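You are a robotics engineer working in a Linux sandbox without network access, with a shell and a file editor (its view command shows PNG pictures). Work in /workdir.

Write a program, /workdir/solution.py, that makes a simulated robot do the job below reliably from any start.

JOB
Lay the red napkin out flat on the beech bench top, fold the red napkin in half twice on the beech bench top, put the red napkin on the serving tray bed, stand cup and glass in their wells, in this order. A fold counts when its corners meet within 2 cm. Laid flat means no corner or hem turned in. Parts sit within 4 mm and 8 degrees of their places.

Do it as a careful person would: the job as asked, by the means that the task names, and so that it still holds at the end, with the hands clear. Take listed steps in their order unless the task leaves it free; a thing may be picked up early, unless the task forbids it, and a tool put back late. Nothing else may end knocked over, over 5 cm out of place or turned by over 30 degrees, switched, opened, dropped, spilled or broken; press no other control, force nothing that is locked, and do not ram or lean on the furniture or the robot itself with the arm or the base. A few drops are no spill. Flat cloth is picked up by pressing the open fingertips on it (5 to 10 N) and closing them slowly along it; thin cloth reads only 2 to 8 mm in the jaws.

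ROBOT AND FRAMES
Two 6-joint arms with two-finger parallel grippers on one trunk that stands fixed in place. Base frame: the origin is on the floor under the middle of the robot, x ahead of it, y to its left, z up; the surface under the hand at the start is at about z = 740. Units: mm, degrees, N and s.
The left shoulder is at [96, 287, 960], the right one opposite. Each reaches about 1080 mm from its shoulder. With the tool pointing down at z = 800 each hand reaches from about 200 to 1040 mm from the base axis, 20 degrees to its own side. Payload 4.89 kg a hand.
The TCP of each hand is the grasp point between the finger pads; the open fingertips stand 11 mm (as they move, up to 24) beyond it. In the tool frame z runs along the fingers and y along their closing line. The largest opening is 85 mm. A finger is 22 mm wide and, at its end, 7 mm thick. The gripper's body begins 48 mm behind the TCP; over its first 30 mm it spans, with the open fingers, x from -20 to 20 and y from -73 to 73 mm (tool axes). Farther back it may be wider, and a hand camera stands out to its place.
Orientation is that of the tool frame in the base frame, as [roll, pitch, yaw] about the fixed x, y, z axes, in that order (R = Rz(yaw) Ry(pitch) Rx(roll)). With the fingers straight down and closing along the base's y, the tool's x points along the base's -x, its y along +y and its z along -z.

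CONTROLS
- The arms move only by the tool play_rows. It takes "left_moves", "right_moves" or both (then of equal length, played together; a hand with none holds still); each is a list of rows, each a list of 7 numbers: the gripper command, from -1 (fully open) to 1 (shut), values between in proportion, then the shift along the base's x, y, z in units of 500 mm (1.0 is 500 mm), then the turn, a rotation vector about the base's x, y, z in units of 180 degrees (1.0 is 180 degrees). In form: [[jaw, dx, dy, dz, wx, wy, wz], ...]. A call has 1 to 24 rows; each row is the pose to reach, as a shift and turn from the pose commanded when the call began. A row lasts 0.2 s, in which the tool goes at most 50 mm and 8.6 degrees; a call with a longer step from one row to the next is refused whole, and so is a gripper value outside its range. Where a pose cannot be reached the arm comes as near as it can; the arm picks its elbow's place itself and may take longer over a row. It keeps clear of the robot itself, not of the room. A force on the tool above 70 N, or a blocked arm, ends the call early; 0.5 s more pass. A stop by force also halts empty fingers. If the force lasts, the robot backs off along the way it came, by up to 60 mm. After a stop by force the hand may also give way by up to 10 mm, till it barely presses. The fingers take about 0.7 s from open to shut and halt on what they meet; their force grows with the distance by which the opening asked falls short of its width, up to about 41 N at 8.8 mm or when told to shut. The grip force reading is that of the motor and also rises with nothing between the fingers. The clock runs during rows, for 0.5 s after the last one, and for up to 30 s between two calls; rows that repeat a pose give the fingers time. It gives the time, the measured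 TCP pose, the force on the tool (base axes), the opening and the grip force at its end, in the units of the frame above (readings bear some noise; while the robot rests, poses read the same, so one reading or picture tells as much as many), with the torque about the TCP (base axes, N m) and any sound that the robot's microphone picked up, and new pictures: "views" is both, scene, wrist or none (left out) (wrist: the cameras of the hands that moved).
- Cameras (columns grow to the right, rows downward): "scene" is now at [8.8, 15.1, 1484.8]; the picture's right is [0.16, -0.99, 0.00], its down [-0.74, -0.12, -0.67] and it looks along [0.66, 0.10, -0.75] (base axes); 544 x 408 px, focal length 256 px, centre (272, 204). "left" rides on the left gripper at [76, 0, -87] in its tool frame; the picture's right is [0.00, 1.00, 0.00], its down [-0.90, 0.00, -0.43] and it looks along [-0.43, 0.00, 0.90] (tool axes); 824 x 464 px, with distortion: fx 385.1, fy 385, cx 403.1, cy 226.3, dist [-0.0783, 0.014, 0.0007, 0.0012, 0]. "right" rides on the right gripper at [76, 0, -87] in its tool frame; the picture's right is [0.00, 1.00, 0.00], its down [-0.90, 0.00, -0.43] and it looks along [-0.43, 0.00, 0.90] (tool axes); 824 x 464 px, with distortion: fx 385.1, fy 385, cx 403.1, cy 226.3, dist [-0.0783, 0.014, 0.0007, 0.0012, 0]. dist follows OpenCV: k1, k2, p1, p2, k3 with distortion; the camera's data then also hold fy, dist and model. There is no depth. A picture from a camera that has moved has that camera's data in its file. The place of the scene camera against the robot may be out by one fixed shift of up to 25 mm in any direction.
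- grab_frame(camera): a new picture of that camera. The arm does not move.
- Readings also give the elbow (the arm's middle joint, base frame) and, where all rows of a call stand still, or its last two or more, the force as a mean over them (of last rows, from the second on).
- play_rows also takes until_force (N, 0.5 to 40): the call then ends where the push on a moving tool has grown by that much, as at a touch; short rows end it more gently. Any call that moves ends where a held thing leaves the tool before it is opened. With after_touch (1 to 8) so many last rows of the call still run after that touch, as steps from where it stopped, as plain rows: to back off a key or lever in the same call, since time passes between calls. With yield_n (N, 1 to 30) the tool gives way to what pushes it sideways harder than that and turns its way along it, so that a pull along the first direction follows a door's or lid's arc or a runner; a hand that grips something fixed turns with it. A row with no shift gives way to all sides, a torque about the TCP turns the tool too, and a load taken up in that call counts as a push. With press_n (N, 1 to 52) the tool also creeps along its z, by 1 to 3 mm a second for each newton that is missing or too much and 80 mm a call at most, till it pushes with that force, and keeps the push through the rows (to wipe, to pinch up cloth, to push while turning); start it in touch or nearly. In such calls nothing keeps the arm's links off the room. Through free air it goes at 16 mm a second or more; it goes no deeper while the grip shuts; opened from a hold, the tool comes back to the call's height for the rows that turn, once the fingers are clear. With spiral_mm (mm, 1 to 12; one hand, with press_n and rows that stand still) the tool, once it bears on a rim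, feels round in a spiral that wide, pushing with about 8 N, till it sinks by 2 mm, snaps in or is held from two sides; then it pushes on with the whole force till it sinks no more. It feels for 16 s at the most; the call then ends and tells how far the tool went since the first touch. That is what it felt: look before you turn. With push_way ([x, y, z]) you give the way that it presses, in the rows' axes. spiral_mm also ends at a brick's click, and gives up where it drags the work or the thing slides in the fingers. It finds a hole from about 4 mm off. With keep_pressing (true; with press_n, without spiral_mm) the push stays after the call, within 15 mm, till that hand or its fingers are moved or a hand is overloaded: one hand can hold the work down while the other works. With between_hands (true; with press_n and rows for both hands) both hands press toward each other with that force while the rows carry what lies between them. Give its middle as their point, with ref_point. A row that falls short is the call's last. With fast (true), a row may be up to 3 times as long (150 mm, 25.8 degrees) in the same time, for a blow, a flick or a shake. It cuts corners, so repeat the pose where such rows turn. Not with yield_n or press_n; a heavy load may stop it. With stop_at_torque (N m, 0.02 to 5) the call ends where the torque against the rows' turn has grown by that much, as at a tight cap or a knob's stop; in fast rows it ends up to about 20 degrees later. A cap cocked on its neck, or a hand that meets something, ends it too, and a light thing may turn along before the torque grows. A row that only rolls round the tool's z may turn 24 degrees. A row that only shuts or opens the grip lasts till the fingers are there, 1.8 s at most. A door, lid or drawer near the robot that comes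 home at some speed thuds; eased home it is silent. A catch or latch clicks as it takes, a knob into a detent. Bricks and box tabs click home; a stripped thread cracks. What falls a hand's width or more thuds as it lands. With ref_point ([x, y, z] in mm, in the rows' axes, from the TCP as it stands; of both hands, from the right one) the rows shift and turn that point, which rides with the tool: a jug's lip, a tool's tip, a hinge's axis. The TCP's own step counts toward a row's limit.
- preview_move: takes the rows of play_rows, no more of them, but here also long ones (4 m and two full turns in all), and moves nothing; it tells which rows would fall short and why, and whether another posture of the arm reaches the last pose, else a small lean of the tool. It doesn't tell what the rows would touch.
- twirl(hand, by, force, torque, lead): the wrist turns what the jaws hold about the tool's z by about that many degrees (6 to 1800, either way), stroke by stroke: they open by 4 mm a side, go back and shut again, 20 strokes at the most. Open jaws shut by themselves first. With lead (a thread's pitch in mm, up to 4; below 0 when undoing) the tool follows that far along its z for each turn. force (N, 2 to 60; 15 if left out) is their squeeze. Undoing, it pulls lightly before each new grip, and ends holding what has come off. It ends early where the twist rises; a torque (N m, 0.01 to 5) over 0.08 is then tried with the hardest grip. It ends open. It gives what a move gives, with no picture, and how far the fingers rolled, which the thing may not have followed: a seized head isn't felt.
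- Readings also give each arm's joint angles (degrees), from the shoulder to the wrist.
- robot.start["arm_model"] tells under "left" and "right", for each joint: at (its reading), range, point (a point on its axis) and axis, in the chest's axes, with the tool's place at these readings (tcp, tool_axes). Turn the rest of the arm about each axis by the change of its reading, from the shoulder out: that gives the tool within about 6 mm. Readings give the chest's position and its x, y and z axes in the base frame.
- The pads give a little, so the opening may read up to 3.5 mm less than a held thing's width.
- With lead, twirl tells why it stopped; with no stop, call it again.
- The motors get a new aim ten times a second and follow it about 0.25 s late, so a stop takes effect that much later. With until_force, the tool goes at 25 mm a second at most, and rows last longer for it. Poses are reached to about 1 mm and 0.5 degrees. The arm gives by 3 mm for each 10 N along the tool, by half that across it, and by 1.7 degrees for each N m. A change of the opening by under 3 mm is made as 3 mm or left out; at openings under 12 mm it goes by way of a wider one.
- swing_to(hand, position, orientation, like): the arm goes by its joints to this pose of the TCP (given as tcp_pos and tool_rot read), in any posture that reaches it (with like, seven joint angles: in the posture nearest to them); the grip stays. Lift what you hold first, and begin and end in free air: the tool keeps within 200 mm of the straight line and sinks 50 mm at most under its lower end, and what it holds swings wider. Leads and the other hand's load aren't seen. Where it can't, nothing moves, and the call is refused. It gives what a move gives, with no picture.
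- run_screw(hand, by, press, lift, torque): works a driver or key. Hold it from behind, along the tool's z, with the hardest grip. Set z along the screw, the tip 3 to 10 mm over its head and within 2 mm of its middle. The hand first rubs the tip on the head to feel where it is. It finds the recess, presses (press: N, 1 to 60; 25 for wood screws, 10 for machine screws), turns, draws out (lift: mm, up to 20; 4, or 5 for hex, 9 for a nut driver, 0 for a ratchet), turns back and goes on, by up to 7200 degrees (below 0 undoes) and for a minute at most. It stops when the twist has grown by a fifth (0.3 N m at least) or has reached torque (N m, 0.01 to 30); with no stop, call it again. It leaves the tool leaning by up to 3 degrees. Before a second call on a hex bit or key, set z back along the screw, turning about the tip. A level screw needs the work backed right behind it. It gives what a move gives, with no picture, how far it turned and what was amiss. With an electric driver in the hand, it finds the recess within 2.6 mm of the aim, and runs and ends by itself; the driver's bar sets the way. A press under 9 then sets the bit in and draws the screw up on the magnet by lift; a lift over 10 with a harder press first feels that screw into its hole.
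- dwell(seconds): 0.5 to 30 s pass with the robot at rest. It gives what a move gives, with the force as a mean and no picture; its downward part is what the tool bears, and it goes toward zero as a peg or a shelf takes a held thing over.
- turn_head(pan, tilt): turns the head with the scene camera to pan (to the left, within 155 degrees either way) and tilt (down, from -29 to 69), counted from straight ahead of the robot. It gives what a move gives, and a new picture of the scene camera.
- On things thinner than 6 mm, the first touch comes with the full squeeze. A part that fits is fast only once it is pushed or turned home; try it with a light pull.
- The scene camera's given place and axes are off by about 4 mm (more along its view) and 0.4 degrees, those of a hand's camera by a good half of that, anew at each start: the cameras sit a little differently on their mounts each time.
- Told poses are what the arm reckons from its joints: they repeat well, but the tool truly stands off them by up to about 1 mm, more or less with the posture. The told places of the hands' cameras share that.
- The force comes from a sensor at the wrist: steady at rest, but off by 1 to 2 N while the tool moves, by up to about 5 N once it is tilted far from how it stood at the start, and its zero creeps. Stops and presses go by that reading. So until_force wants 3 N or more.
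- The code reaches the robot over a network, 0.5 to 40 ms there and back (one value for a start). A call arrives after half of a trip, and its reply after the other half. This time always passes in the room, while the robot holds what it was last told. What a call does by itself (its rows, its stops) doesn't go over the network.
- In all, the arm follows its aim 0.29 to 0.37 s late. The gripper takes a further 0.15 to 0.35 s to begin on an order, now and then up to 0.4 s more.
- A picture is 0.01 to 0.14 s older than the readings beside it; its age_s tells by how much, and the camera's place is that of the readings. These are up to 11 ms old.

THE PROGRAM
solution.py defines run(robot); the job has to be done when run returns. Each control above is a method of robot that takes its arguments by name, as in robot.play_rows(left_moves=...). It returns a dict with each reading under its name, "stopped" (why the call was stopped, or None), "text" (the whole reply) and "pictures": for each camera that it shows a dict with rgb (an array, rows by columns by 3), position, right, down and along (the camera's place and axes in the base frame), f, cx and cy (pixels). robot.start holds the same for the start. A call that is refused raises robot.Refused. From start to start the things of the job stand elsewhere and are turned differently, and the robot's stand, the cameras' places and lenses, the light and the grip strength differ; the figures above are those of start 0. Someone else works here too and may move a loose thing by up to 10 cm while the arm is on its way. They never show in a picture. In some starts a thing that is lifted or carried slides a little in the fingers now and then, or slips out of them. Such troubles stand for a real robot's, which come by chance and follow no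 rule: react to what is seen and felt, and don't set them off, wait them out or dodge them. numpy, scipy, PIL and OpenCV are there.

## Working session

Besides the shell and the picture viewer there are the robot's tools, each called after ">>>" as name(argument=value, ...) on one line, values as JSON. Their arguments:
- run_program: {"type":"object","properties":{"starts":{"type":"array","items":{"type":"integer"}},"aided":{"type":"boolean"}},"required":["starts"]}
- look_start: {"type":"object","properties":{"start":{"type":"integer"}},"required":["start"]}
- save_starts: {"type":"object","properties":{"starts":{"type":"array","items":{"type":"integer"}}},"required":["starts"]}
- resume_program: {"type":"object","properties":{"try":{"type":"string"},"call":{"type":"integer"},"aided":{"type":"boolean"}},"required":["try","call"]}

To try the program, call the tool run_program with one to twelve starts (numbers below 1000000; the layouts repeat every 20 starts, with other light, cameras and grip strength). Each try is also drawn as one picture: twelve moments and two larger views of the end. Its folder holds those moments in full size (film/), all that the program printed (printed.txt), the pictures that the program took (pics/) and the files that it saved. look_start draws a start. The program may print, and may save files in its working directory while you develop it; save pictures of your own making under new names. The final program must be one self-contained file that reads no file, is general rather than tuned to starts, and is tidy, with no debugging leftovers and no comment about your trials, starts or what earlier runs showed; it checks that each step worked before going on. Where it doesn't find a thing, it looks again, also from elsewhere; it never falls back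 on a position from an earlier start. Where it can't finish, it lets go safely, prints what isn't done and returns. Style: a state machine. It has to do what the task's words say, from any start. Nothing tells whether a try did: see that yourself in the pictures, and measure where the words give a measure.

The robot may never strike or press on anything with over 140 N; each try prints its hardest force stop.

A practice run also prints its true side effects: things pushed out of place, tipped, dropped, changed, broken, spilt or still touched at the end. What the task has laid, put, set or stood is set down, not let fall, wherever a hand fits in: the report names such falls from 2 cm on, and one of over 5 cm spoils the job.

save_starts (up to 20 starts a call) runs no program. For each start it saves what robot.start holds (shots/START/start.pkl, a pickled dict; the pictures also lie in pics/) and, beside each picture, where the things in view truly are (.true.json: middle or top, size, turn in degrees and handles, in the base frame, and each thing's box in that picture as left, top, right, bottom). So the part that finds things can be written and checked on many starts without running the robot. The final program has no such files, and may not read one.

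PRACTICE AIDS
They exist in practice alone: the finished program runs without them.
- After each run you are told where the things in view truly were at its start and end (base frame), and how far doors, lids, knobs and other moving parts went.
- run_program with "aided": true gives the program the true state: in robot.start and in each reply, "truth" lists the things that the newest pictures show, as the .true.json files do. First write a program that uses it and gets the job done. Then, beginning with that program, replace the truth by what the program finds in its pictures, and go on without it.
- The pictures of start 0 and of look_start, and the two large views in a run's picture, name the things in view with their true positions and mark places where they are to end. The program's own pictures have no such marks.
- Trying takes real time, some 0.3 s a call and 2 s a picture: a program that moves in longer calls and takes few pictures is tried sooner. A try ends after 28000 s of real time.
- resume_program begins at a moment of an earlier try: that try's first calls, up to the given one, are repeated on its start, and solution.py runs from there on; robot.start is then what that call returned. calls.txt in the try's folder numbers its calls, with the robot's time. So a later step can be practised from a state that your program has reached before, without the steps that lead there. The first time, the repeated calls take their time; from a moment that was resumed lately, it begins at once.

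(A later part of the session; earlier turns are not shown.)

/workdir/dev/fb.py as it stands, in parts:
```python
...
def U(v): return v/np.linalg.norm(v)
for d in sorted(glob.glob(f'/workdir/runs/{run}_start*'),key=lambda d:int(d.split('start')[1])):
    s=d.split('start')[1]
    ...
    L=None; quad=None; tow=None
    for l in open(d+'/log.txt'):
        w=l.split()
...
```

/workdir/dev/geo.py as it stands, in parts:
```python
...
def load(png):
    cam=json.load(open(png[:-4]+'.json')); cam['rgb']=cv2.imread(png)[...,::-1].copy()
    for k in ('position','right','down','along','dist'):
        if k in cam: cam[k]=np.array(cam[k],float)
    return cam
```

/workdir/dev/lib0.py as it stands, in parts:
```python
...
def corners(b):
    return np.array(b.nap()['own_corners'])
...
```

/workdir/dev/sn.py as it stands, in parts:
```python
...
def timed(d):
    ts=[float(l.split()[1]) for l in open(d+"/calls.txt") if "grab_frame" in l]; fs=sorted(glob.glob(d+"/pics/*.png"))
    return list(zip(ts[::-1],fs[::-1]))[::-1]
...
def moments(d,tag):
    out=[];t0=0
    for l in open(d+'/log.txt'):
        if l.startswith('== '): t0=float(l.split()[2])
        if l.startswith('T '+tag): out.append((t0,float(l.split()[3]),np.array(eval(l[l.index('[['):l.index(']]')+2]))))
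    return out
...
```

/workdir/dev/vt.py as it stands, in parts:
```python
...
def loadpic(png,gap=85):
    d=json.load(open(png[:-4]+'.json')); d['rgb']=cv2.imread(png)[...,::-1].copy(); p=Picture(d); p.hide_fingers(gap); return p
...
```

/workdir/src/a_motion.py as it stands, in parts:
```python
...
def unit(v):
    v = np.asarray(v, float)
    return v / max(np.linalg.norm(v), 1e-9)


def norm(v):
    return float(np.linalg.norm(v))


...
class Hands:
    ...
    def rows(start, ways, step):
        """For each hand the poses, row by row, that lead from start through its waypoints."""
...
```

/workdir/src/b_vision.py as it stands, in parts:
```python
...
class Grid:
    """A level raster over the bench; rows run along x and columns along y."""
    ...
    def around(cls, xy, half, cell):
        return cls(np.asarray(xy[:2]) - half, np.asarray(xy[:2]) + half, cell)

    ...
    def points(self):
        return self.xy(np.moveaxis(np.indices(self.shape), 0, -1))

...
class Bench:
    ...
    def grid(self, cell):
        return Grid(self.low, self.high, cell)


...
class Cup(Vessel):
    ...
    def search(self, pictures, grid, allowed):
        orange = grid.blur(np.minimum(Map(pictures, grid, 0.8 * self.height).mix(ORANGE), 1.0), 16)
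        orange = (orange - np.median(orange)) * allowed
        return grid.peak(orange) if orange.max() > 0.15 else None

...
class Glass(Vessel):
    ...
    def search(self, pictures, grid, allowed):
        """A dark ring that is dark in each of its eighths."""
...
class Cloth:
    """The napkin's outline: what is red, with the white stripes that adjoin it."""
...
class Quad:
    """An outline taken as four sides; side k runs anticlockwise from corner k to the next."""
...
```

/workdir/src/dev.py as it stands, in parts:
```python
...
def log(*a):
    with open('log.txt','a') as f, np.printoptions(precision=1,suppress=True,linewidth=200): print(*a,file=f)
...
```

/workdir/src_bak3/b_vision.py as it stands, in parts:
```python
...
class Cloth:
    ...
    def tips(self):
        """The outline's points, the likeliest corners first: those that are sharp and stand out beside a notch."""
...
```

```bash
cd /workdir/dev; cat > fd.py <<'E'
# fd.py runs...: offset of the near bottom corner from the near top one, stage by stage (u along, v across, z)
import sys,glob,numpy as np
def U(v): return v/np.linalg.norm(v)
for run in sys.argv[1:]:
  for d in sorted(glob.glob(f'/workdir/runs/{run}_start*')):
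    seq=[]
    for l in open(d+'/log.txt'):
        if l.startswith('T ') and '[[' in l:
            tag=l.split()[1]; oc=np.array(eval(l[l.index('[['):l.index(']]')+2]),float)
            if tag=='flat': seq=[]
            seq.append((tag,oc))
            if tag=='freed':
                F=[o for t,o in seq if t=='FOLD1']; o=F[0]
                D=np.linalg.norm(o[:,None]-o,axis=-1)+999*np.eye(4); mate=D.argmin(1); top=[0,1] if mate[0]==3 else [0,3]
                if (o[top,1]-o[mate[top],1]).sum()>0: top=list(mate[top])
                near,far=sorted(top,key=lambda t:F[-1][t,0]); s=''
                for t,o in seq:
                    if t in('FOLD1','corner','both','near','down','spine','pinned','freed'):
                        if t=='FOLD1':
                            al=U((o[far]+o[mate[far]]-o[near]-o[mate[near]])[:2]); ac=np.array([-al[1],al[0]]); ac*=np.sign(ac[0]); ax=np.array([al,ac])
                        v=o[mate[near]]-o[near]; s+=' %s(%.0f,%.0f,%.0f)'%(t[:2],*(ax@v[:2]),v[2])
                print(run,d[-4:],'R' if al[1]<0 else 'L',s)
E
python3 fd.py 101 102 103 104
```

```text
101 art5 L  FO(8,-1,0) FO(6,-1,3) co(4,3,-2) bo(4,3,-2) ne(1,3,-2) do(1,2,-2) sp(1,2,-1) pi(1,2,-1) fr(-0,2,0)
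102 2003 L  FO(11,-2,1) FO(10,-3,3) co(7,5,-46) bo(5,1,-62) ne(-151,125,-37) do(-151,127,-10) sp(-152,128,-10) pi(-152,128,-10) fr(-162,138,24)
102 2004 L  FO(9,15,3) FO(1,10,15) co(5,14,-12) bo(6,15,-12) ne(-0,10,-12) do(0,12,-12) sp(1,11,-12) pi(1,11,-12) fr(-9,8,6)
102 2005 R  FO(-7,-2,-1) FO(4,6,-28) co(-11,1,-6) bo(-11,1,-6) ne(17,3,-5) do(17,2,-6) sp(17,2,-5) pi(17,2,-5) fr(20,2,1)
102 2009 L  FO(15,-1,1) FO(8,-4,9) co(11,0,-25) bo(8,-7,-50) ne(-152,61,-45) do(-140,53,-21) sp(-148,63,-22) pi(-148,63,-22) fr(-154,70,7)
102 2012 L  FO(18,-16,4) FO(15,-16,4) co(10,2,2) bo(9,2,1) ne(-1,3,-2) do(-1,3,-2) sp(-1,3,-2) pi(-1,3,-2) fr(-2,3,1)
102 2013 R  FO(-8,2,2) FO(1,8,-14) co(-15,2,-8) bo(-16,2,-8) ne(25,1,-1) do(25,2,-1) sp(22,2,-5) pi(22,2,-5) fr(-3,2,18)
102 2016 L  FO(9,-2,0) FO(11,-1,0) co(5,20,-16) bo(5,19,-17) ne(4,15,-17) do(4,15,-17) sp(3,15,-17) pi(4,15,-17) fr(3,15,15)
103 2005 R  FO(-8,2,4) FO(-8,0,-2) co(-11,-1,-3) bo(-11,-1,-4) ne(18,1,-2) do(18,-1,-4) sp(17,-1,-3) pi(17,-1,-3) fr(5,5,-3)
103 2009 R  FO(-8,-0,2) FO(-1,3,-22) co(-11,-1,-4) bo(-11,-1,-4) ne(17,2,-3) do(18,-1,-4) sp(18,-1,-4) pi(18,-1,-4) fr(16,-5,-1)
103 2011 L  FO(1,19,-5) FO(-8,15,9) co(-9,0,-4) bo(-9,-1,-4) ne(8,2,-3) do(9,1,-3) sp(8,2,-3) pi(8,2,-3) fr(4,5,-6)
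103 2013 R  FO(-11,2,-1) FO(-4,8,-18) co(-13,1,-6) bo(-14,0,-5) ne(18,2,-4) do(18,0,-5) sp(19,1,-5) pi(18,1,-5) fr(19,4,-10)
104 2000 R  FO(-8,-0,3) FO(-5,1,-9) co(-10,-1,-3) bo(-11,-1,-3) ne(16,-0,-1) do(16,-4,-1) sp(16,-2,-1) pi(17,-3,-1) fr(10,-4,-3)
104 2001 R  FO(-10,-0,6) FO(-8,0,-1) co(-10,-1,-4) bo(-10,-1,-4) ne(18,1,-3) do(17,-2,-3) sp(17,-1,-3) pi(17,-1,-3) fr(21,-4,-20)
104 2002 R  FO(-4,-3,0) FO(-3,-4,-8) co(-8,0,-4) bo(-8,0,-3) ne(15,2,-1) do(17,-1,-2) sp(16,-0,-3) pi(16,-0,-3) fr(16,-4,-5)
104 2003 R  FO(-9,-1,5) FO(-6,-1,-9) co(-9,-2,-2) bo(-9,-2,-3) ne(14,-0,-1) do(14,-1,-2) sp(14,-1,-2) pi(14,-1,-2) fr(8,-4,-9)
104 2006 R  FO(-10,-0,-1) FO(-1,8,-18) co(-13,-2,-4) bo(-12,-2,-3) ne(19,1,-3) do(19,-1,-4) sp(19,-1,-4) pi(19,-2,-4) fr(29,2,2)
104 2007 R  FO(-7,1,1) FO(5,8,-28) co(-11,1,-5) bo(-11,1,-5) ne(18,2,-5) do(18,-0,-6) sp(18,-0,-6) pi(18,-0,-5) fr(20,4,-5)
104 2008 L  FO(22,-31,11) FO(28,-29,-2) FO(24,-33,0) co(22,5,20) bo(26,1,17) ne(-26,-12,5) do(-28,-10,6) sp(-28,-9,7) pi(-28,-9,7) fr(-33,-8,-2)
104 2009 R  FO(-7,1,2) FO(-4,3,-10) co(-10,-0,-4) bo(-10,-1,-4) ne(18,-1,-2) do(19,-3,-2) sp(18,-2,-2) pi(18,-3,-2) fr(20,2,-1)
104 2011 L  FO(10,-0,0) FO(12,1,2) co(14,20,-17) bo(14,20,-16) ne(-7,13,-15) do(-6,15,-14) sp(-6,15,-14) pi(-6,15,-14) fr(-10,19,8)
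```

```bash
cd /workdir; ls -l --time-style=full-iso runs/104_start20*/log.txt | awk '{print $7,$9}'; cat dev/sn.py; cat dev/vt.py | head -30
```

```text
09:56:14.824921002 runs/104_start2000/log.txt
09:52:12.703154590 runs/104_start2001/log.txt
09:43:40.994778390 runs/104_start2002/log.txt
09:46:37.785874533 runs/104_start2003/log.txt
09:38:07.849847147 runs/104_start2004/log.txt
09:48:51.966535385 runs/104_start2005/log.txt
09:50:16.351743965 runs/104_start2006/log.txt
09:47:39.247149609 runs/104_start2007/log.txt
09:46:14.708899068 runs/104_start2008/log.txt
09:34:56.759964667 runs/104_start2009/log.txt
09:42:48.288891523 runs/104_start2010/log.txt
09:43:34.427716062 runs/104_start2011/log.txt
# sn.py run tag start:index ... -> top-down views of what the program saw at logged moments
from vt import *
import re
def timed(d):
    ts=[float(l.split()[1]) for l in open(d+"/calls.txt") if "grab_frame" in l]; fs=sorted(glob.glob(d+"/pics/*.png"))
    return list(zip(ts[::-1],fs[::-1]))[::-1]
def timed0(d):
    ts=[float(l.split()[1]) for l in open(d+'/calls.txt') if 'grab_frame' in l]
    fs=sorted(glob.glob(d+'/pics/*.png'))[3:]
    return list(zip(ts,fs))
def colour(P,g,z=2.):
    m=Map(P,g,z)
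    return np.ascontiguousarray(np.dstack([np.exp(m.mix(np.float32(v)))-6 for v in np.eye(3)[::-1]]).clip(0,255).astype(np.uint8))
def moments(d,tag):
    out=[];t0=0
    for l in open(d+'/log.txt'):
        if l.startswith('== '): t0=float(l.split()[2])
        if l.startswith('T '+tag): out.append((t0,float(l.split()[3]),np.array(eval(l[l.index('[['):l.index(']]')+2]))))
    return out
if __name__=='__main__':
    run,tag=sys.argv[1:3]; ims=[]; half=float(os.environ.get('HALF',240)); px=int(os.environ.get('PX',380))
    for a in sys.argv[3:]:
        s,idx=a.split(':'); d=f'/workdir/runs/{run}_start{s}'; M=moments(d,tag)
        for i in (range(len(M)) if idx=='*' else map(int,idx.split(','))):
            t0,t1,oc=M[i]
            P=[loadpic(f) for t,f in timed(d) if t0<t<=t1+0.05 and 'scene' not in f]
            c=(oc[:,:2].min(0)+oc[:,:2].max(0))/2
            if tag=='FOLD1' or tag=='FOLD2' or tag=='SERVED':
                g=Grid.around(c,330,3.); m=Map(P,g,2.); r=g.morph((m.mix(RED)>0.45)&m.seen,cv2.MORPH_CLOSE,8); lab,n=ndimage.label(r); k=1+np.argmax(ndimage.sum(r,lab,range(1,n+1))); c=g.points()[lab==k].mean(0)
            g=Grid.around(c,half,2*half/px); im=colour(P,g)
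            for q in oc: cv2.circle(im,tuple(((q[:2]-g.low)/g.cell)[::-1].astype(int).tolist()),3,(255,0,0),-1)
            im=np.ascontiguousarray(im[::-1,::-1][:px,:px]); cv2.putText(im,f'{s}:{i}',(3,15),0,0.55,(0,255,0),2); ims.append(im)
    n=int(os.environ.get('COLS',4))
    while len(ims)%n: ims.append(ims[0]*0)
    cv2.imwrite('m.png',np.vstack([np.hstack(ims[i:i+n]) for i in range(0,len(ims),n)]))
import sys,glob,json,os,pickle
for f in ('a_motion.py','dev.py','b_vision.py'): exec(open('/workdir/src/'+f).read())
log=lambda *a: None
from mont import mont
def loadpic(png,gap=85):
    d=json.load(open(png[:-4]+'.json')); d['rgb']=cv2.imread(png)[...,::-1].copy(); p=Picture(d); p.hide_fingers(gap); return p
def pics(run,cam='*'):
    return sorted(f for f in glob.glob(run+'/pics/*_'+cam+'.png') if 'scene' not in f)
```

```bash
cd /workdir/dev; PX=480 COLS=4 HALF=140 python3 tv.py 104 FOLD2 2000 2001 2002 2003 2006 2009 2011 && cp m.png m1.png; PX=480 COLS=3 HALF=140 python3 tv.py 104 SERVED 2009 2011 && cp m.png m2.png
```

```text
(no output)
```

View /workdir/dev/m1.png

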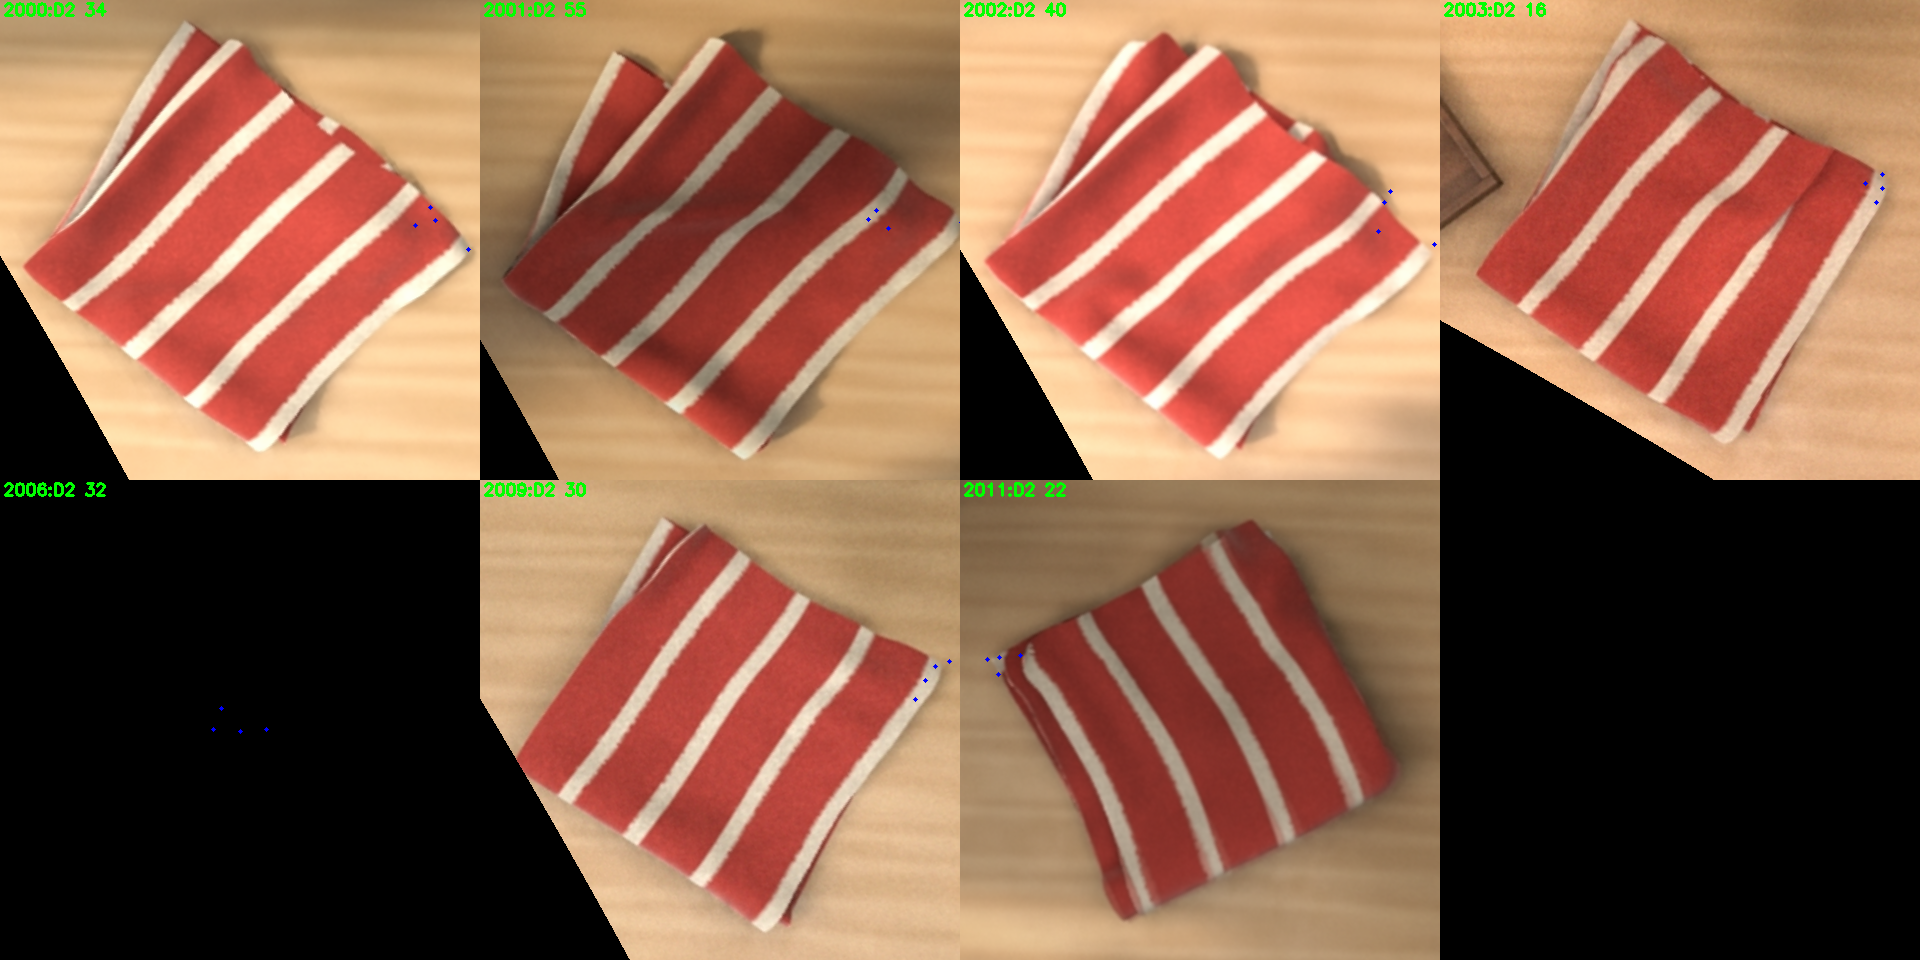

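```bash
cd /workdir/dev; for r in 097 098 103; do TAGS=freed,FOLD2,towgrip,towed,SERVED python3 fb.py $r 2>/dev/null | grep -B4 -A3 towgrip | grep -v "^--$" | grep -v "flat t" | cut -c1-90; done; grep -h "fold2 sides" ../runs/10[34]_*/log.txt | cut -c1-110
```

```text
   freed     z  2 ( 15, -1, -1) (  4,  0,  4) ( 10,  5,  1) max 15 xy 15
   ! the napkin is not in view
   FOLD2     z  1 ( 15, -1,  0) ( 10,  0,  1) ( 15,  2,  1) max 15 xy 15
   towgrip   z  1 ( 14, -1,  0) ( 13,  1,  1) ( 14,  1,  1) max 14 xy 14
   towed     z  7 ( 11,  2,  0) ( 11,  6,  1) (  8,  4,  2) max 13 xy 13
   SERVED    z  7 ( 11,  2,  0) ( 11,  6,  1) (  7,  4,  2) max 13 xy 13
--- 2006 {}
   freed     z  1 ( 13,  2,  0) ( -7, -5,  3) (  9,-10,  2) max 22 xy 21
   FOLD2     z  1 ( 12,  2,  0) ( -6, -4,  1) ( 10,-12,  0) max 19 xy 19
   FOLD2     z  1 ( 13,  3,  0) ( -5, -5,  2) ( 11,-12,  0) max 20 xy 19
   towgrip   z  1 ( 12,  2,  0) ( -6, -5,  1) (  2,-19,  0) max 23 xy 23
   towed     z  7 (  9,  3,  0) ( -8,  1,  2) ( -5,-14,  0) max 22 xy 22
   SERVED    z  7 (  9,  4,  0) ( -8,  1,  2) ( -5,-13,  0) max 22 xy 22
--- 2010 {'opr': 30, 'inr': 9, 'tap': 8}
   freed     z  9 ( -5, -5, -1) ( -6,  2,  4) ( -2,  7, -2) max 13 xy 13
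   FOLD2     z  2 ( -5, -3,  0) ( -3,-14, 13) (  5, -9, 11) max 19 xy 14
   FOLD2     z  3 ( -4, -4, -1) ( -2,-14, 12) (  4, -8, 11) max 18 xy 14
   towgrip   z  2 ( -5, -4,  0) ( -0,-16, 12) ( -2, -4,  2) max 20 xy 16
   towed     z  8 ( -7,  0,  0) ( -1,-14, 12) ( -8, -2,  2) max 19 xy 15
--- 2013 {'opr': 30, 'inr': 9}
   ! stopped: stopped in row 5 (right hand): the held thing left the tool; the commande
   ! the fingers closed on nothing
   freed     z  1 (  8,  2,  1) (-11,  5, 21) (  8,  9, 11) max 28 xy 19
   FOLD2     z  1 (  8,  2,  0) (  4,  3,  4) ( 13,  6,  5) max 15 xy 14
   towgrip   z  1 (  8,  1,  0) (  3,  1,  2) ( 11,  4,  0) max 11 xy 11
   towed     z  7 (  9,  2,  0) (  8,  1,  0) ( 13,  6,  1) max 14 xy 14
--- 2016 {}
fold2 sides [185.1 169.5 179.9 178.5] share 0.254 blunt [4.1 2.5 4.5 3.9] dents [0.2 3.3 8.  4. ] corners [[60
fold2 sides [165.7 155.9 173.1 155.2] share 0.229 blunt [1.2 0.3 1.3 3.2] dents [9.5 0.1 2.  1. ] corners [[62
fold2 sides [180.2 169.6 196.1 180.2] share 0.259 blunt [2.8 2.7 4.2 9.9] dents [-0.8  4.2  9.9  9.4] corners 
fold2 sides [180.4 171.2 195.5 179.4] share 0.26 blunt [3.5 2.  4.7 9.2] dents [-0.7  3.9 10.2 10.1] corners [
fold2 sides [168.2 188.1 208.9 160. ] share 0.235 blunt [ 1.7 20.5 20.8  8.9] dents [ 8.6 28.9  1.9  5.3] corn
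fold2 sides [176.7 185.8 151.3 182.4] share 0.261 blunt [2.6 7.7 4.5 1.5] dents [ 1.   1.4  4.1 -4.5] corners 
fold2 sides [152.8 175.1 186.4 176.4] share 0.261 blunt [1.8 0.4 7.2 3.7] dents [ 2.3  1.5  1.7 -3.1] corners 
fold2 sides [185.2 173.9 181.6 176.8] share 0.258 blunt [2.8 1.3 5.8 3.4] dents [-0.3  6.1  7.4  4.5] corners 
fold2 sides [173.2 171.9 218.5 179.6] share 0.277 blunt [1.4 1.9 6.  5.9] dents [0.7 8.3 0.9 5.6] corners [[70
fold2 sides [170.  186.7 139.9 192.7] share 0.298 blunt [0.2 1.9 5.3 0.5] dents [  0.6   6.6   1.8 -19.8] corn
fold2 sides [170.2 171.1 223.2 185.9] share 0.283 blunt [ 0.9  1.   5.3 19.6] dents [0.8 9.7 1.7 0.1] corners 
fold2 sides [186.  181.4 180.7 176.2] share 0.256 blunt [2.  7.9 6.8 6.9] dents [-0.7  5.3 12.3  9.4] corners 
fold2 sides [179.1 177.3 218.9 169.3] share 0.274 blunt [2.7 2.5 9.3 2.9] dents [ 3.5 16.  -4.  10.5] corners 
fold2 sides [179.3 186.8 190.7 174.8] share 0.257 blunt [2.3 6.7 6.1 9.5] dents [2.3 9.6 8.  4.3] corners [[55
fold2 sides [184.6 186.9 188.4 175.9] share 0.261 blunt [2.8 6.2 5.5 7.1] dents [2.9 9.3 7.7 6.4] corners [[65
fold2 sides [154.7 188.5 189.8 164.6] share 0.24 blunt [ 1.1  4.  14.1  5.6] dents [ 9.  17.4  2.5  0.5] corne
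fold2 sides [173.7 184.7 179.3 180.2] share 0.252 blunt [3.2 5.1 4.8 9.5] dents [9.2 0.7 0.6 7.4] corners [[54
fold2 sides [179.3 176.  171.9 184.6] share 0.25 blunt [4.5 8.1 1.7 5.5] dents [0.4 8.6 9.  0.6] corners [[476
fold2 sides [190.3 172.4 165.9 167.7] share 0.23 blunt [7.3 4.2 6.9 1.8] dents [ 4.6  4.9 23.9  3.2] corners [
```

```bash
cd /workdir/dev; cat > c1.py <<'E'
# outlines of nearly flat napkins with their true corners -> flats.pkl
from sn import *
class B:
    def __init__(s,lo,hi): s.low,s.high=np.array(lo,float),np.array(hi,float)
    def depth(s,xy): return np.minimum(xy-s.low,s.high-xy).min(-1)
out=[]
for run in sys.argv[1:]:
  for d in sorted(glob.glob(f'/workdir/runs/{run}_start*')):
    txt=open(d+'/log.txt').read(); m=re.search(r'layout \[(.*?)\] \[(.*?)\]',txt)
    if not m: continue
    b=B(m[1].split(),m[2].split()); T=timed(d); shares=[float(x) for x in re.findall(r'quad share ([\d.]+)',txt)]
    for (t0,t1,oc),sh in zip(moments(d,'inspected'),shares):
        if sh<0.95: continue
        P=[loadpic(f) for t,f in T if t0<t<=t1+0.05 and 'scene' not in f]
        try: c=Cloth(P,b,Grid.around(oc[:,:2].mean(0),270,1.5))
        except Exception as e: print(d,t1,e); continue
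        out.append(dict(run=run,s=d[-4:],t=t1,oc=oc,outline=c.outline,area=c.area))
pickle.dump(out,open('flats.pkl','wb')); print(len(out))
E
time python3 c1.py 101 102 103 104
```

```text
116
real	0m13.119s
user	0m12.379s
sys	0m1.290s
```

```bash
cd /workdir/dev; cat > c2.py <<'E'
from vt import *
import matplotlib; matplotlib.use('Agg'); import matplotlib.pyplot as plt
D=pickle.load(open('flats.pkl','rb')); rows=[]
class C: pass
for e in D:
    c=C(); c.outline=e['outline']; c.area=e['area']; q=Quad(c); o=c.outline
    if e['oc'][:,2].min()<738: continue
    for k in range(4):
        out=unit(q.corners[k]-q.centre); oc=e['oc'][np.argmin(np.linalg.norm(e['oc'][:,:2]-q.tips[k],axis=1))]
        near=o[np.linalg.norm(o-q.tips[k],axis=1)<60]
        tipd=(near@out).max()
        tuck=tipd-oc[:2]@out
        inside=cv2.pointPolygonTest(np.float32(o),tuple(map(float,oc[:2])),True)
        # sharpness: area of cloth within 25 mm of the best tip
        pts=Grid.around(q.tips[k],60,1.).points().reshape(-1,2); m=np.zeros((120,120),np.uint8); cv2.fillPoly(m,[np.int32(np.round((o-(q.tips[k]-60))[:,::-1]*8))],1,shift=3); P=pts[m.ravel()>0]
        ang=[(np.linalg.norm(P-t,axis=1)<22).sum()/(np.pi*22**2)*360 for t in near[np.linalg.norm(near-q.tips[k],axis=1)<25]]
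        rows.append((tuck,inside,oc[2]-740,q.bluntness[k],min(ang),norm(q.tips[k]-q.centre),int(e['s']),e['t'],int(e['run'])))
R=np.array(rows); f,ax=plt.subplots(1,3,figsize=(16,5.5))
for a,j,n in zip(ax,(3,4,5),('blunt','angle','radius')):
    a.scatter(R[:,0],R[:,j],c=R[:,2],vmin=0,vmax=20,cmap='jet',s=14); a.set_title(n); a.set_xlim(-8,35); a.grid()
plt.tight_layout(); plt.savefig('m.png',dpi=80)
E
python3 c2.py
```

```text
Traceback (most recent call last):
  File "/workdir/dev/c2.py", line 2, in <module>
    import matplotlib; matplotlib.use('Agg'); import matplotlib.pyplot as plt
    ^^^^^^^^^^^^^^^^^
ModuleNotFoundError: No module named 'matplotlib'
```

View /workdir/dev/m.png

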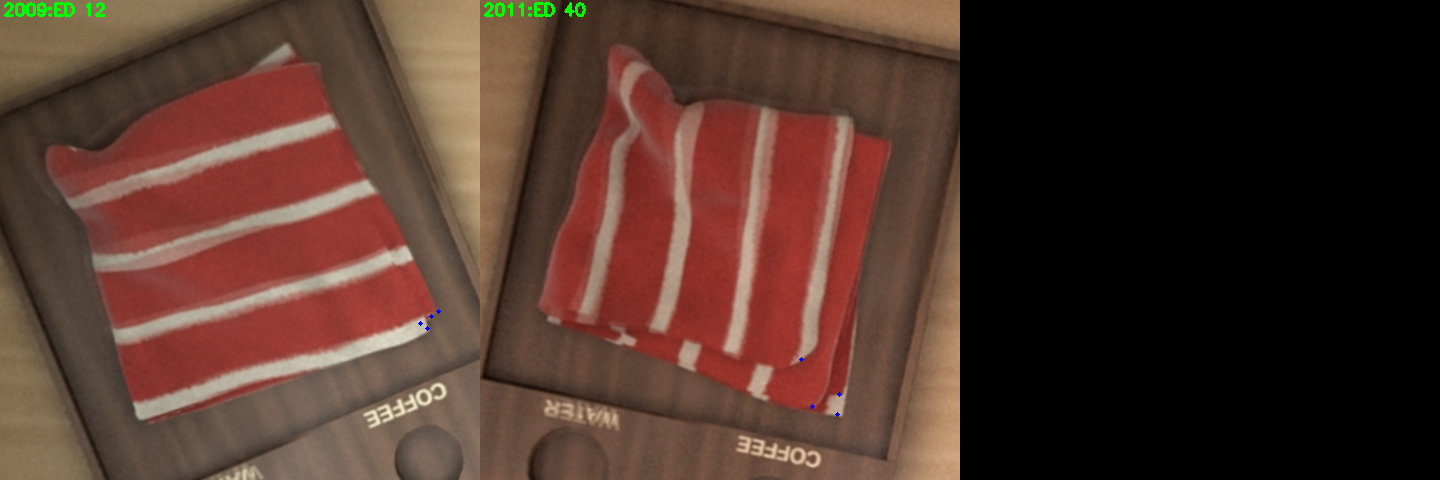

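```bash
cd /workdir/dev; sed -i '/matplotlib/d; /^R=np.array/,$d' c2.py; cat >> c2.py <<'E'
R=np.array(rows); np.set_printoptions(suppress=True,precision=0,linewidth=200)
print(len(R)); flat=R[(R[:,0]<4)&(R[:,2]<4)]
print('flat',len(flat),'blunt pct',np.percentile(flat[:,3],[50,90,95,99,100]),'angle',np.percentile(flat[:,4],[50,90,95,99,100]),'radius',np.percentile(flat[:,5],[0,1,5,50]))
up=R[(R[:,0]<4)&(R[:,2]>=4)]; print('raised',len(up),'blunt pct',np.percentile(up[:,3],[50,90,95,99,100]),'angle',np.percentile(up[:,4],[50,90,95,99,100]),'radius',np.percentile(up[:,5],[0,1,5,50]))
print('tuck inside z blunt angle radius'); t=R[R[:,0]>=4]; print(t[np.argsort(t[:,0])])
E
python3 c2.py; python3 - <<'E'
import glob,re,numpy as np
# measured diagonal difference before F1, signed so that + means the (+x,+y)/(-x,-y) diagonal is longer
for d in sorted(glob.glob('/workdir/runs/10[1-4]_start*')):
    L=open(d+'/log.txt').read().split('\n'); last=None; s=None
    for l in L:
        if l.startswith('quad share'): last=np.array(eval(l[l.index('corners')+8:]))
        if l.startswith('T flat'):
            dd=[last[0]-last[2],last[1]-last[3]]; s=sum(np.linalg.norm(v)*np.sign(v[0]*v[1]) for v in dd)
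        if l.startswith('T FOLD1') and s is not None:
            oc=np.array(eval(l[l.index('[['):l.index(']]')+2]),float); D=np.linalg.norm(oc[:,None]-oc,axis=-1)+999*np.eye(4); mate=D.argmin(1)
            top=[0,1] if mate[0]==3 else [0,3]
            print(d[-13:],round(s),'mate0',mate[0],[(oc[t]-oc[mate[t]]).astype(int).tolist() for t in top]); s=None
E
```

```text
452
flat 333 blunt pct [ 3.  9. 10. 14. 17.] angle [110. 121. 125. 130. 132.] radius [197. 220. 227. 244.]
raised 74 blunt pct [ 4.  8. 10. 12. 13.] angle [104. 116. 118. 135. 136.] radius [196. 216. 228. 244.]
tuck inside z blunt angle radius
[[   4.    3.    1.    2.  106.  249. 2002.  413.  104.]
 [   4.    2.    5.    2.   98.  245. 2010.  436.  104.]
 [   4.    4.   11.    2.  105.  240. 2002.  266.  103.]
 [   4.    3.    2.    6.  116.  249. 2000.  214.  104.]
 [   5.    3.    1.   11.  129.  244. 2008.  173.  104.]
 [   5.    2.    7.    5.  100.  245. 2013.  196.  102.]
 [   5.    1.   12.    3.  102.  241. 2013.  238.  103.]
 [   5.   -2.    5.    2.   84.  251. 2010.  353.  104.]
 [   5.   -1.    1.    1.   93.  255. 2004.  489.  104.]
 [   6.    4.   13.    2.  102.  241. 2002.  241.  103.]
 [   6.   -0.    5.    4.  117.  223. 2000.  247.  103.]
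 [   6.    0.    4.    1.   74.  247. 2016.  281.  102.]
 [   6.   -1.    6.    1.   77.  247. 2016.  211.  102.]
 [   7.    4.   12.    1.  104.  249. 2000.  312.  102.]
 [   7.    6.   25.    2.  126.  235. 2000.  353.  102.]
 [   8.    4.   23.    5.  110.  247. 2008.  318.  104.]
 [   8.    2.    1.    1.  103.  245. 2002.  370.  104.]
 [   8.    4.    1.    1.   99.  246. 2000.  368.  102.]
 [  10.    7.   17.   11.  110.  247. 2013.  204.  103.]
 [  10.    7.    1.    3.  103.  248. 2001.  209.  104.]
 [  10.    6.   15.    2.   96.  252. 2005.  285.  104.]
 [  10.    8.    1.   14.  131.  236. 2004.  450.  104.]
 [  11.    7.   19.   18.  134.  240. 2000.  286.  102.]
 [  11.    8.    1.   14.  130.  233. 2004.  489.  104.]
 [  11.    9.    1.    7.  122.  235. 2002.  214.  104.]
 [  11.    0.   20.    1.   68.  245. 2000.  308.  103.]
 [  11.    8.   12.    6.  117.  242. 2015.  391.  102.]
 [  12.    5.   12.    2.   95.  252. 2013.  257.  103.]
 [  12.    1.    9.    2.   84.  246. 2003.  258.  104.]
 [  13.   10.   25.    1.  109.  243. 2000.  368.  102.]
 [  14.   11.    1.    9.  104.  234. 2016.  228.  103.]
 [  14.    6.    1.   12.  103.  233. 2004.  406.  104.]
 [  14.    2.    1.    2.   97.  248. 2002.  413.  104.]
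 [  15.   12.    1.   17.  128.  240. 2001.  502.  104.]
 [  15.    9.    1.    7.  121.  262. 2002.  256.  104.]
 [  16.   11.    1.    2.  109.  231. 2016.  316.  103.]
 [  16.    9.   13.    8.  105.  236. 2008.  335.  103.]
 [  16.    5.   17.    0.   84.  253. 2016.  316.  103.]
 [  18.   11.   20.    2.  100.  240. 2008.  262.  103.]
 [  19.    4.   20.    1.   90.  243. 2001.  502.  104.]
 [  19.   14.    1.   10.  159.  216. 2010.  376.  103.]
 [  20.   10.   21.    1.   93.  241. 2008.  227.  103.]
 [  20.   11.   21.    2.   94.  241. 2008.  213.  103.]
 [  21.   10.   23.    4.   80.  239. 2008.  173.  104.]
 [  28.    4.   31.    0.  109.  254. 2015.  202.  102.]]
ns/101_start5 6 mate0 1 [[1, 8, -2], [-1, 8, 0]]
102_start2000 -12 mate0 3 [[-25, 0, 2], [-1, 1, -3]]
102_start2002 9 mate0 1 [[-2, 11, 3], [-2, 15, 0]]
102_start2003 1 mate0 1 [[-1, 9, 0], [-2, 11, 1]]
102_start2004 9 mate0 1 [[3, 6, 3], [15, 9, 3]]
102_start2005 14 mate0 1 [[-2, 7, -1], [8, 9, 2]]
102_start2006 18 mate0 1 [[-3, 16, -2], [0, 13, 0]]
102_start2007 6 mate0 1 [[0, 0, -1], [14, 5, 2]]
102_start2009 23 mate0 1 [[2, 12, 4], [-1, 15, 1]]
102_start2012 31 mate0 1 [[-1, 16, 3], [-16, 18, 4]]
102_start2013 13 mate0 1 [[2, 8, 2], [-1, 12, 1]]
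102_start2015 18 mate0 1 [[3, 26, -3], [-32, 26, 8]]
102_start2016 9 mate0 1 [[-1, 9, 4], [-2, 9, 0]]
103_start2000 -20 mate0 1 [[119, 7, -29], [-60, -127, -29]]
103_start2002 -9 mate0 3 [[-2, 9, 0], [-1, 18, 2]]
103_start2005 13 mate0 1 [[2, 8, 4], [-1, 16, 1]]
103_start2006 20 mate0 1 [[5, 12, -6], [101, 28, 3]]
103_start2008 20 mate0 1 [[11, 41, -9], [-7, 26, 0]]
103_start2009 16 mate0 1 [[0, 8, 2], [-3, 12, 1]]
103_start2011 10 mate0 1 [[4, 6, 1], [19, 1, -5]]
103_start2013 9 mate0 1 [[2, 11, -1], [-3, 7, -1]]
103_start2016 37 mate0 1 [[25, 42, 6], [-22, 41, 4]]
104_start2000 21 mate0 1 [[0, 8, 3], [-1, 15, 0]]
104_start2001 11 mate0 1 [[0, 10, 6], [-2, 11, 0]]
104_start2002 16 mate0 1 [[-3, 4, 0], [-2, 7, 0]]
104_start2003 13 mate0 1 [[-1, 9, 5], [-2, 8, 0]]
104_start2005 9 mate0 1 [[1, 7, -1], [-1, 9, 0]]
104_start2006 18 mate0 1 [[0, 10, -1], [-2, 13, 1]]
104_start2007 11 mate0 1 [[1, 7, 1], [-1, 8, 0]]
104_start2008 21 mate0 1 [[-2, 26, -12], [-31, 22, 11]]
104_start2009 17 mate0 1 [[1, 7, 2], [-1, 15, 0]]
104_start2011 18 mate0 1 [[-1, 10, 0], [0, 10, 0]]
```

```bash
cd /workdir/dev; python3 - <<'E'
import glob,re,numpy as np
for d in sorted(glob.glob('/workdir/runs/104_start*')):
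    L=open(d+'/log.txt').read().split('\n'); prev=None; st=None; edge=float(re.search(r'layout \[ *([\d.]+)',''.join(L))[1])
    for l in L:
        if l.startswith('== ') and l.split()[1]!='inspect': st=l.split()[1]
        if l.startswith('T inspected'):
            oc=np.array(eval(l[l.index('[['):l.index(']]')+2]))
            if st=='smooth_corners': print(d[-4:],'edge gap',prev[:,0].min()-edge,(oc-prev)[:,:2].tolist())
            prev=oc
E
grep -n -B3 -A3 "70 N" ../runs/104_start2008/log.txt | cut -c1-260; grep "^layout\|^tray" ../runs/104_start2008/log.txt | cut -c1-200;  PX=500 COLS=3 HALF=260 python3 tv.py 104 inspected 2008:2 2008:5 2008:8
```

```text
2000 edge gap 8.0 [[0, 5], [-1, 4], [-2, -2], [-1, 1]]
2001 edge gap 69.0 [[-19, 20], [-19, 24], [-17, 18], [-19, 19]]
2002 edge gap 48.0 [[-14, 14], [-13, 14], [-14, 12], [-7, 1]]
2002 edge gap 16.0 [[-39, 41], [-23, 34], [-35, 35], [-39, 37]]
2002 edge gap 40.0 [[-17, 22], [-16, 17], [-21, 22], [-20, 18]]
2003 edge gap 27.0 [[1, 7], [-2, 2], [-3, -2], [1, 0]]
2003 edge gap 61.0 [[10, 19], [4, -7], [7, -8], [12, -17]]
2003 edge gap 29.0 [[-17, 21], [-21, 20], [-18, 16], [-15, 17]]
2004 edge gap 8.0 [[0, 2], [-2, 4], [-1, -1], [0, 1]]
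2004 edge gap 12.0 [[-26, -15], [-28, -14], [-27, -15], [-27, -18]]
2004 edge gap 41.0 [[6, -2], [7, 6], [-1, -1], [-1, -1]]
2005 edge gap 17.0 [[-21, 22], [-25, 24], [-21, 19], [-21, 22]]
2005 edge gap 46.0 [[26, -20], [24, -20], [23, -23], [26, -27]]
2006 edge gap 8.0 [[4, 3], [-3, 4], [-2, -1], [0, 0]]
2007 edge gap 44.0 [[-2, -4], [-6, -1], [-7, -9], [0, -8]]
2007 edge gap 112.0 [[24, -17], [21, -18], [21, -17], [25, -26]]
2007 edge gap 79.0 [[0, 0], [-4, 2], [-3, -3], [1, -1]]
2008 edge gap 163.0 [[1, 4], [-4, 1], [-2, 0], [6, -9]]
2008 edge gap 149.0 [[20, -16], [17, -12], [13, -14], [21, -20]]
2009 edge gap 48.0 [[0, 3], [-3, 2], [-1, -2], [0, 0]]
2010 edge gap 10.0 [[-23, 24], [-23, 24], [-21, 16], [-17, 20]]
2010 edge gap 36.0 [[23, -16], [20, -11], [15, -12], [22, -23]]
2010 edge gap 10.0 [[-23, 21], [-23, 26], [-21, 18], [-21, 20]]
2011 edge gap 61.0 [[-1, 4], [-1, 2], [-1, -4], [0, 0]]
2011 edge gap 160.0 [[5, 2], [6, -5], [7, -7], [16, -19]]
42-quad share 0.991 sides [349.1 342.9 340.1 352.2] diag [501.8 476.7] blunt [10.2  4.9  0.3  1.5] dents [14.   0.  -0.9  9. ] corners [[626.0, -31.0], [293.0, -137.0], [380.0, -468.0], [707.0, -374.0]]
43-T inspected t 173.0 [[619, -44, 741], [311, -144, 763], [370, -468, 742], [707, -376, 741]] open 0.98 top 763.0 pairs [324.6 330.  491.7]
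44-== smooth_corners 173.0
45:SETBACK stopped: stopped in row 5 (right hand): the force on the tool passed its limit at 70 N (the readings are from after the stop); the commanded pose is now the measured one
46-== recover 190.1
47-== survey 193.6
48-  tray score 0.67 0.6
layout [ 282. -494.] [1074.  694.] [594. 166.] 146 [ 427.5 -264.5] [ 406.5 -360.5] [ 720.4 -338.1] [ 602. -254.]
layout [ 282. -494.] [1074.  694.] [598. 166.] 146 [402. 316.] [522. 436.] [ 486.1 -252.9] [ 602. -254.]
```

View /workdir/dev/m.png

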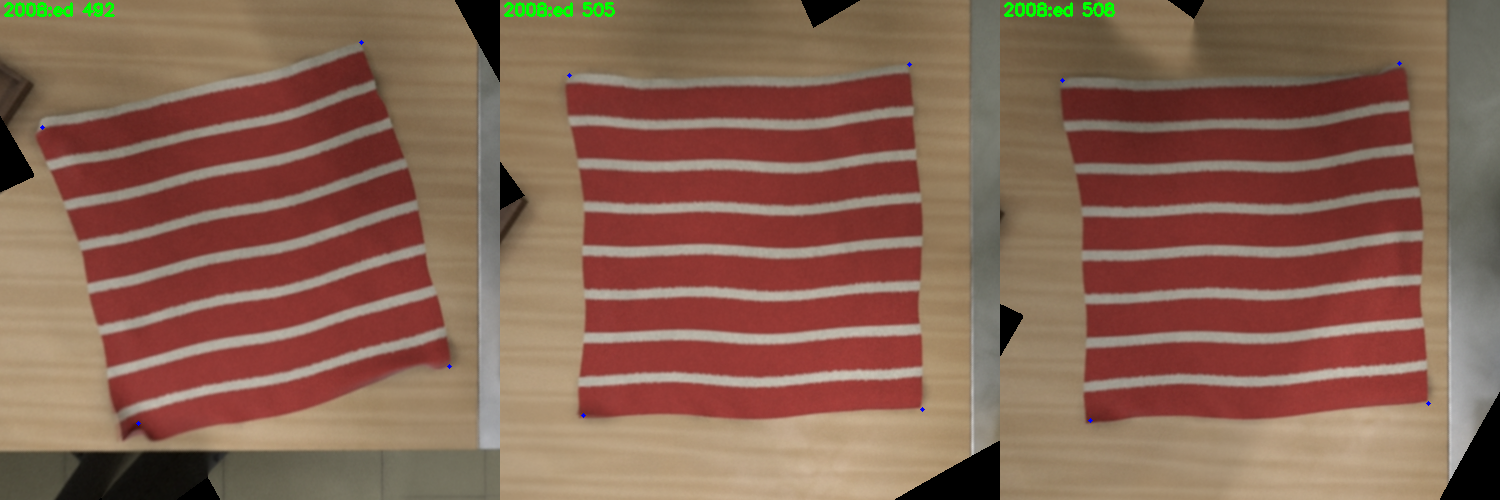

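```bash
cd /workdir/dev; python3 - <<'E'
import glob,re,numpy as np
R=[]
for d in sorted(glob.glob('/workdir/runs/10[1-4]_start*')):
    L=open(d+'/log.txt').read().split('\n'); n=0
    for i,l in enumerate(L):
        if l.startswith('T flat'): n=0
        if l.startswith('fold1 lengths') and L[i+1].startswith('T FOLD1') and '[[' in L[i+1]:
            t=L[i+1]; oc=np.array(eval(t[t.index('[['):t.index(']]')+2]),float); D=np.linalg.norm(oc[:,None]-oc,axis=-1)+999*np.eye(4); mate=D.argmin(1)
            v=[np.array(x.split(),float) for x in re.findall(r'\[([-\d. ]+)\]',l)[:4]]
            if n==0: R.append((np.sort(D.min(1))[[0,3]].round(),v[0].round(),v[1].round(),l.split('share')[1].split()[0],v[2].round(),v[3].round(),d[-13:]))
            n+=1
for r in sorted(R,key=lambda r:r[0][1]): print(*r)
E
sed -n '/fold1 lengths/p' ../runs/104_start2008/log.txt | cut -c1-250; sed -n '/F1 plan/,/T hang/p' ../runs/104_start2008/log.txt | cut -c1-330
```

```text
[5. 7.] [367. 360.] [176. 179.] 0.515 [ 2.  8.  4. 14.] [10.  0.  7. 10.] 104_start2002
[8. 8.] [361. 359.] [178. 178.] 0.506 [4. 2. 5. 2.] [ 4.  7. 11.  9.] ns/101_start5
[7. 8.] [364. 358.] [176. 179.] 0.508 [8. 4. 4. 2.] [ 2.  7. 10.  9.] 104_start2007
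[7. 9.] [353. 363.] [175. 180.] 0.513 [1. 0. 2. 4.] [39.  2.  6.  9.] 104_start2005
[ 9. 10.] [366. 360.] [178. 174.] 0.512 [3. 2. 5. 1.] [ 0.  7. 11.  9.] 102_start2016
[ 8. 10.] [371. 364.] [184. 181.] 0.523 [14.  4.  4.  3.] [ 7.  7. 10. 10.] 104_start2003
[10. 10.] [365. 358.] [178. 176.] 0.509 [7. 2. 4. 1.] [ 2.  6. 11. 11.] 104_start2011
[ 9. 11.] [368. 360.] [179. 179.] 0.519 [4. 3. 5. 2.] [ 2.  8. 12. 10.] 102_start2003
[ 8. 11.] [368. 358.] [181. 182.] 0.517 [8. 5. 5. 2.] [ 4.  6. 12.  8.] 103_start2013
[ 7. 12.] [362. 359.] [178. 180.] 0.498 [0. 2. 7. 2.] [ 5.  5. 11. 90.] 102_start2005
[ 8. 12.] [371. 359.] [174. 181.] 0.52 [9. 7. 2. 5.] [ 8.  1.  7. 10.] 102_start2013
[ 8. 12.] [366. 359.] [175. 179.] 0.51 [1. 9. 2. 4.] [11.  4.  7. 11.] 103_start2009
[11. 12.] [369. 360.] [182. 180.] 0.516 [8. 4. 5. 2.] [ 6.  7. 12. 12.] 104_start2001
[10. 13.] [367. 358.] [175. 180.] 0.515 [2. 5. 2. 4.] [10.  0.  7. 12.] 104_start2006
[12. 15.] [369. 359.] [179. 178.] 0.517 [10. 12.  2.  5.] [10.  6.  8. 10.] 102_start2002
[ 1. 15.] [356. 354.] [173. 172.] 0.505 [3. 2. 2. 1.] [-1.  3.  7.  8.] 102_start2007
[13. 15.] [372. 357.] [180. 174.] 0.511 [11.  3.  5.  9.] [ 4.  7. 11. 13.] 102_start2009
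[ 9. 15.] [368. 361.] [179. 180.] 0.518 [5. 2. 5. 2.] [ 2.  7. 11. 10.] 104_start2000
[ 7. 15.] [366. 361.] [179. 181.] 0.514 [9. 3. 5. 2.] [ 3.  8. 10. 11.] 104_start2009
[13. 16.] [371. 356.] [177. 167.] 0.513 [4. 2. 3. 2.] [ 2.  5.  4. 10.] 102_start2006
[ 9. 16.] [371. 359.] [179. 178.] 0.511 [12.  2.  4.  4.] [ 4.  6. 10. 60.] 103_start2005
[ 7. 18.] [365. 354.] [176. 173.] 0.514 [7. 8. 2. 1.] [9. 6. 4. 4.] 102_start2004
[ 9. 18.] [373. 367.] [168. 178.] 0.527 [5. 2. 3. 3.] [10. -2.  3.  6.] 103_start2002
[ 7. 20.] [356. 353.] [175. 179.] 0.501 [0. 8. 1. 5.] [8. 6. 6. 8.] 103_start2011
[16. 24.] [373. 352.] [172. 178.] 0.509 [ 3. 17.  7.  2.] [ 8.  2. -1. 10.] 102_start2012
[ 3. 25.] [355. 358.] [180. 193.] 0.515 [3. 6. 5. 2.] [10.  4. 10.  3.] 102_start2000
[29. 40.] [359. 356.] [184. 176.] 0.524 [4. 0. 5. 1.] [ 1.  0. 11. 11.] 104_start2008
[26. 42.] [356. 358.] [181. 192.] 0.536 [8. 4. 4. 0.] [ 5. -2. 10.  9.] 102_start2015
[27. 43.] [382. 351.] [180. 150.] 0.532 [0. 4. 5. 5.] [ 5. -5.  4. 15.] 103_start2008
[47. 49.] [393. 354.] [146. 149.] 0.524 [1. 2. 0. 4.] [  4. -22.   2.   8.] 103_start2016
[ 14. 105.] [358. 347.] [172. 171.] 0.515 [2. 7. 2. 0.] [4. 8. 4. 1.] 103_start2006
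[106. 143.] [228. 269.] [196.   0.] 0.277 [16.  4.  1.  9.] [ 4.  7.  1. 12.] 103_start2000
fold1 lengths [359.3 355.7] widths [183.9 175.6] share 0.524 blunt [3.5 0.4 5.4 0.6] dents [ 1.1  0.1 10.8 11.3] corners [[346.0, -340.0], [530.0, -359.0], [354.0, 20.0], [529.0, -4.0]] overhang -64 slant 89
fold1 lengths [360.1 365.9] widths [184.9 178.4] share 0.473 blunt [ 3.2  0.2 12.   0.6] dents [ 4.7 -1.5  7.9  9.1] corners [[222.0, -185.0], [297.0, -356.0], [531.0, -1.0], [608.0, -163.0]] overhang 60 slant 31
fold1 lengths [360.8 364.4] widths [185.3 179.9] share 0.482 blunt [ 4.1  0.2 11.2  0.7] dents [ 5.6 -1.4  8.5  8.5] corners [[231.0, -179.0], [296.0, -354.0], [551.0, -13.0], [617.0, -181.0]] overhang 51 slant 28
F1 plan [ 352. -180.] left [ 231. -180.] {'left': array([ 627.6, -131.4,  740. ,  -88.5,    0. ,   -0. ]), 'right': array([ 636.1, -455.4,  740. ,   91.5,    0. ,    0. ])}
T flat t 394.3 [[802, -96, 741], [448, -125, 753], [466, -477, 741], [819, -446, 741]] open 1.0 top 754.0 pairs [350.4 352.7 508. ]
  gain 0 wrong 1674
gathered t 411.9 | l [628.1, -131.8, 741.3, -88.9, 0.3, -0.2] F[-0.6, -1.2, 8.0] gap 11.2 ff 0.2 | r [636.8, -456.6, 741.9, 91.5, 0.3, -0.1] F[-0.4, 0.4, 7.0] gap 12.8 ff 0.1
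pinched t 419.3 | l [628.0, -131.6, 741.4, -88.9, 0.2, 0.0] F[-1.1, -0.2, 2.8] gap 2.6 ff 6.5 | r [635.8, -456.0, 742.5, 91.5, 0.3, 0.0] F[-0.1, -0.1, 0.2] gap 1.9 ff 41.8
T pinch1 t 419.3 [[785, -94, 741], [467, -126, 753], [490, -480, 741], [811, -448, 741]] open 0.91 top 759.0 pairs [319.8 322.6 485.8]
T hang t 423.7 [[242, 15, 791], [212, -18, 797], [224, -363, 813], [224, -340, 779]] open 0.13 top 968.0 pairs [ 41.   45.  379.1]
```

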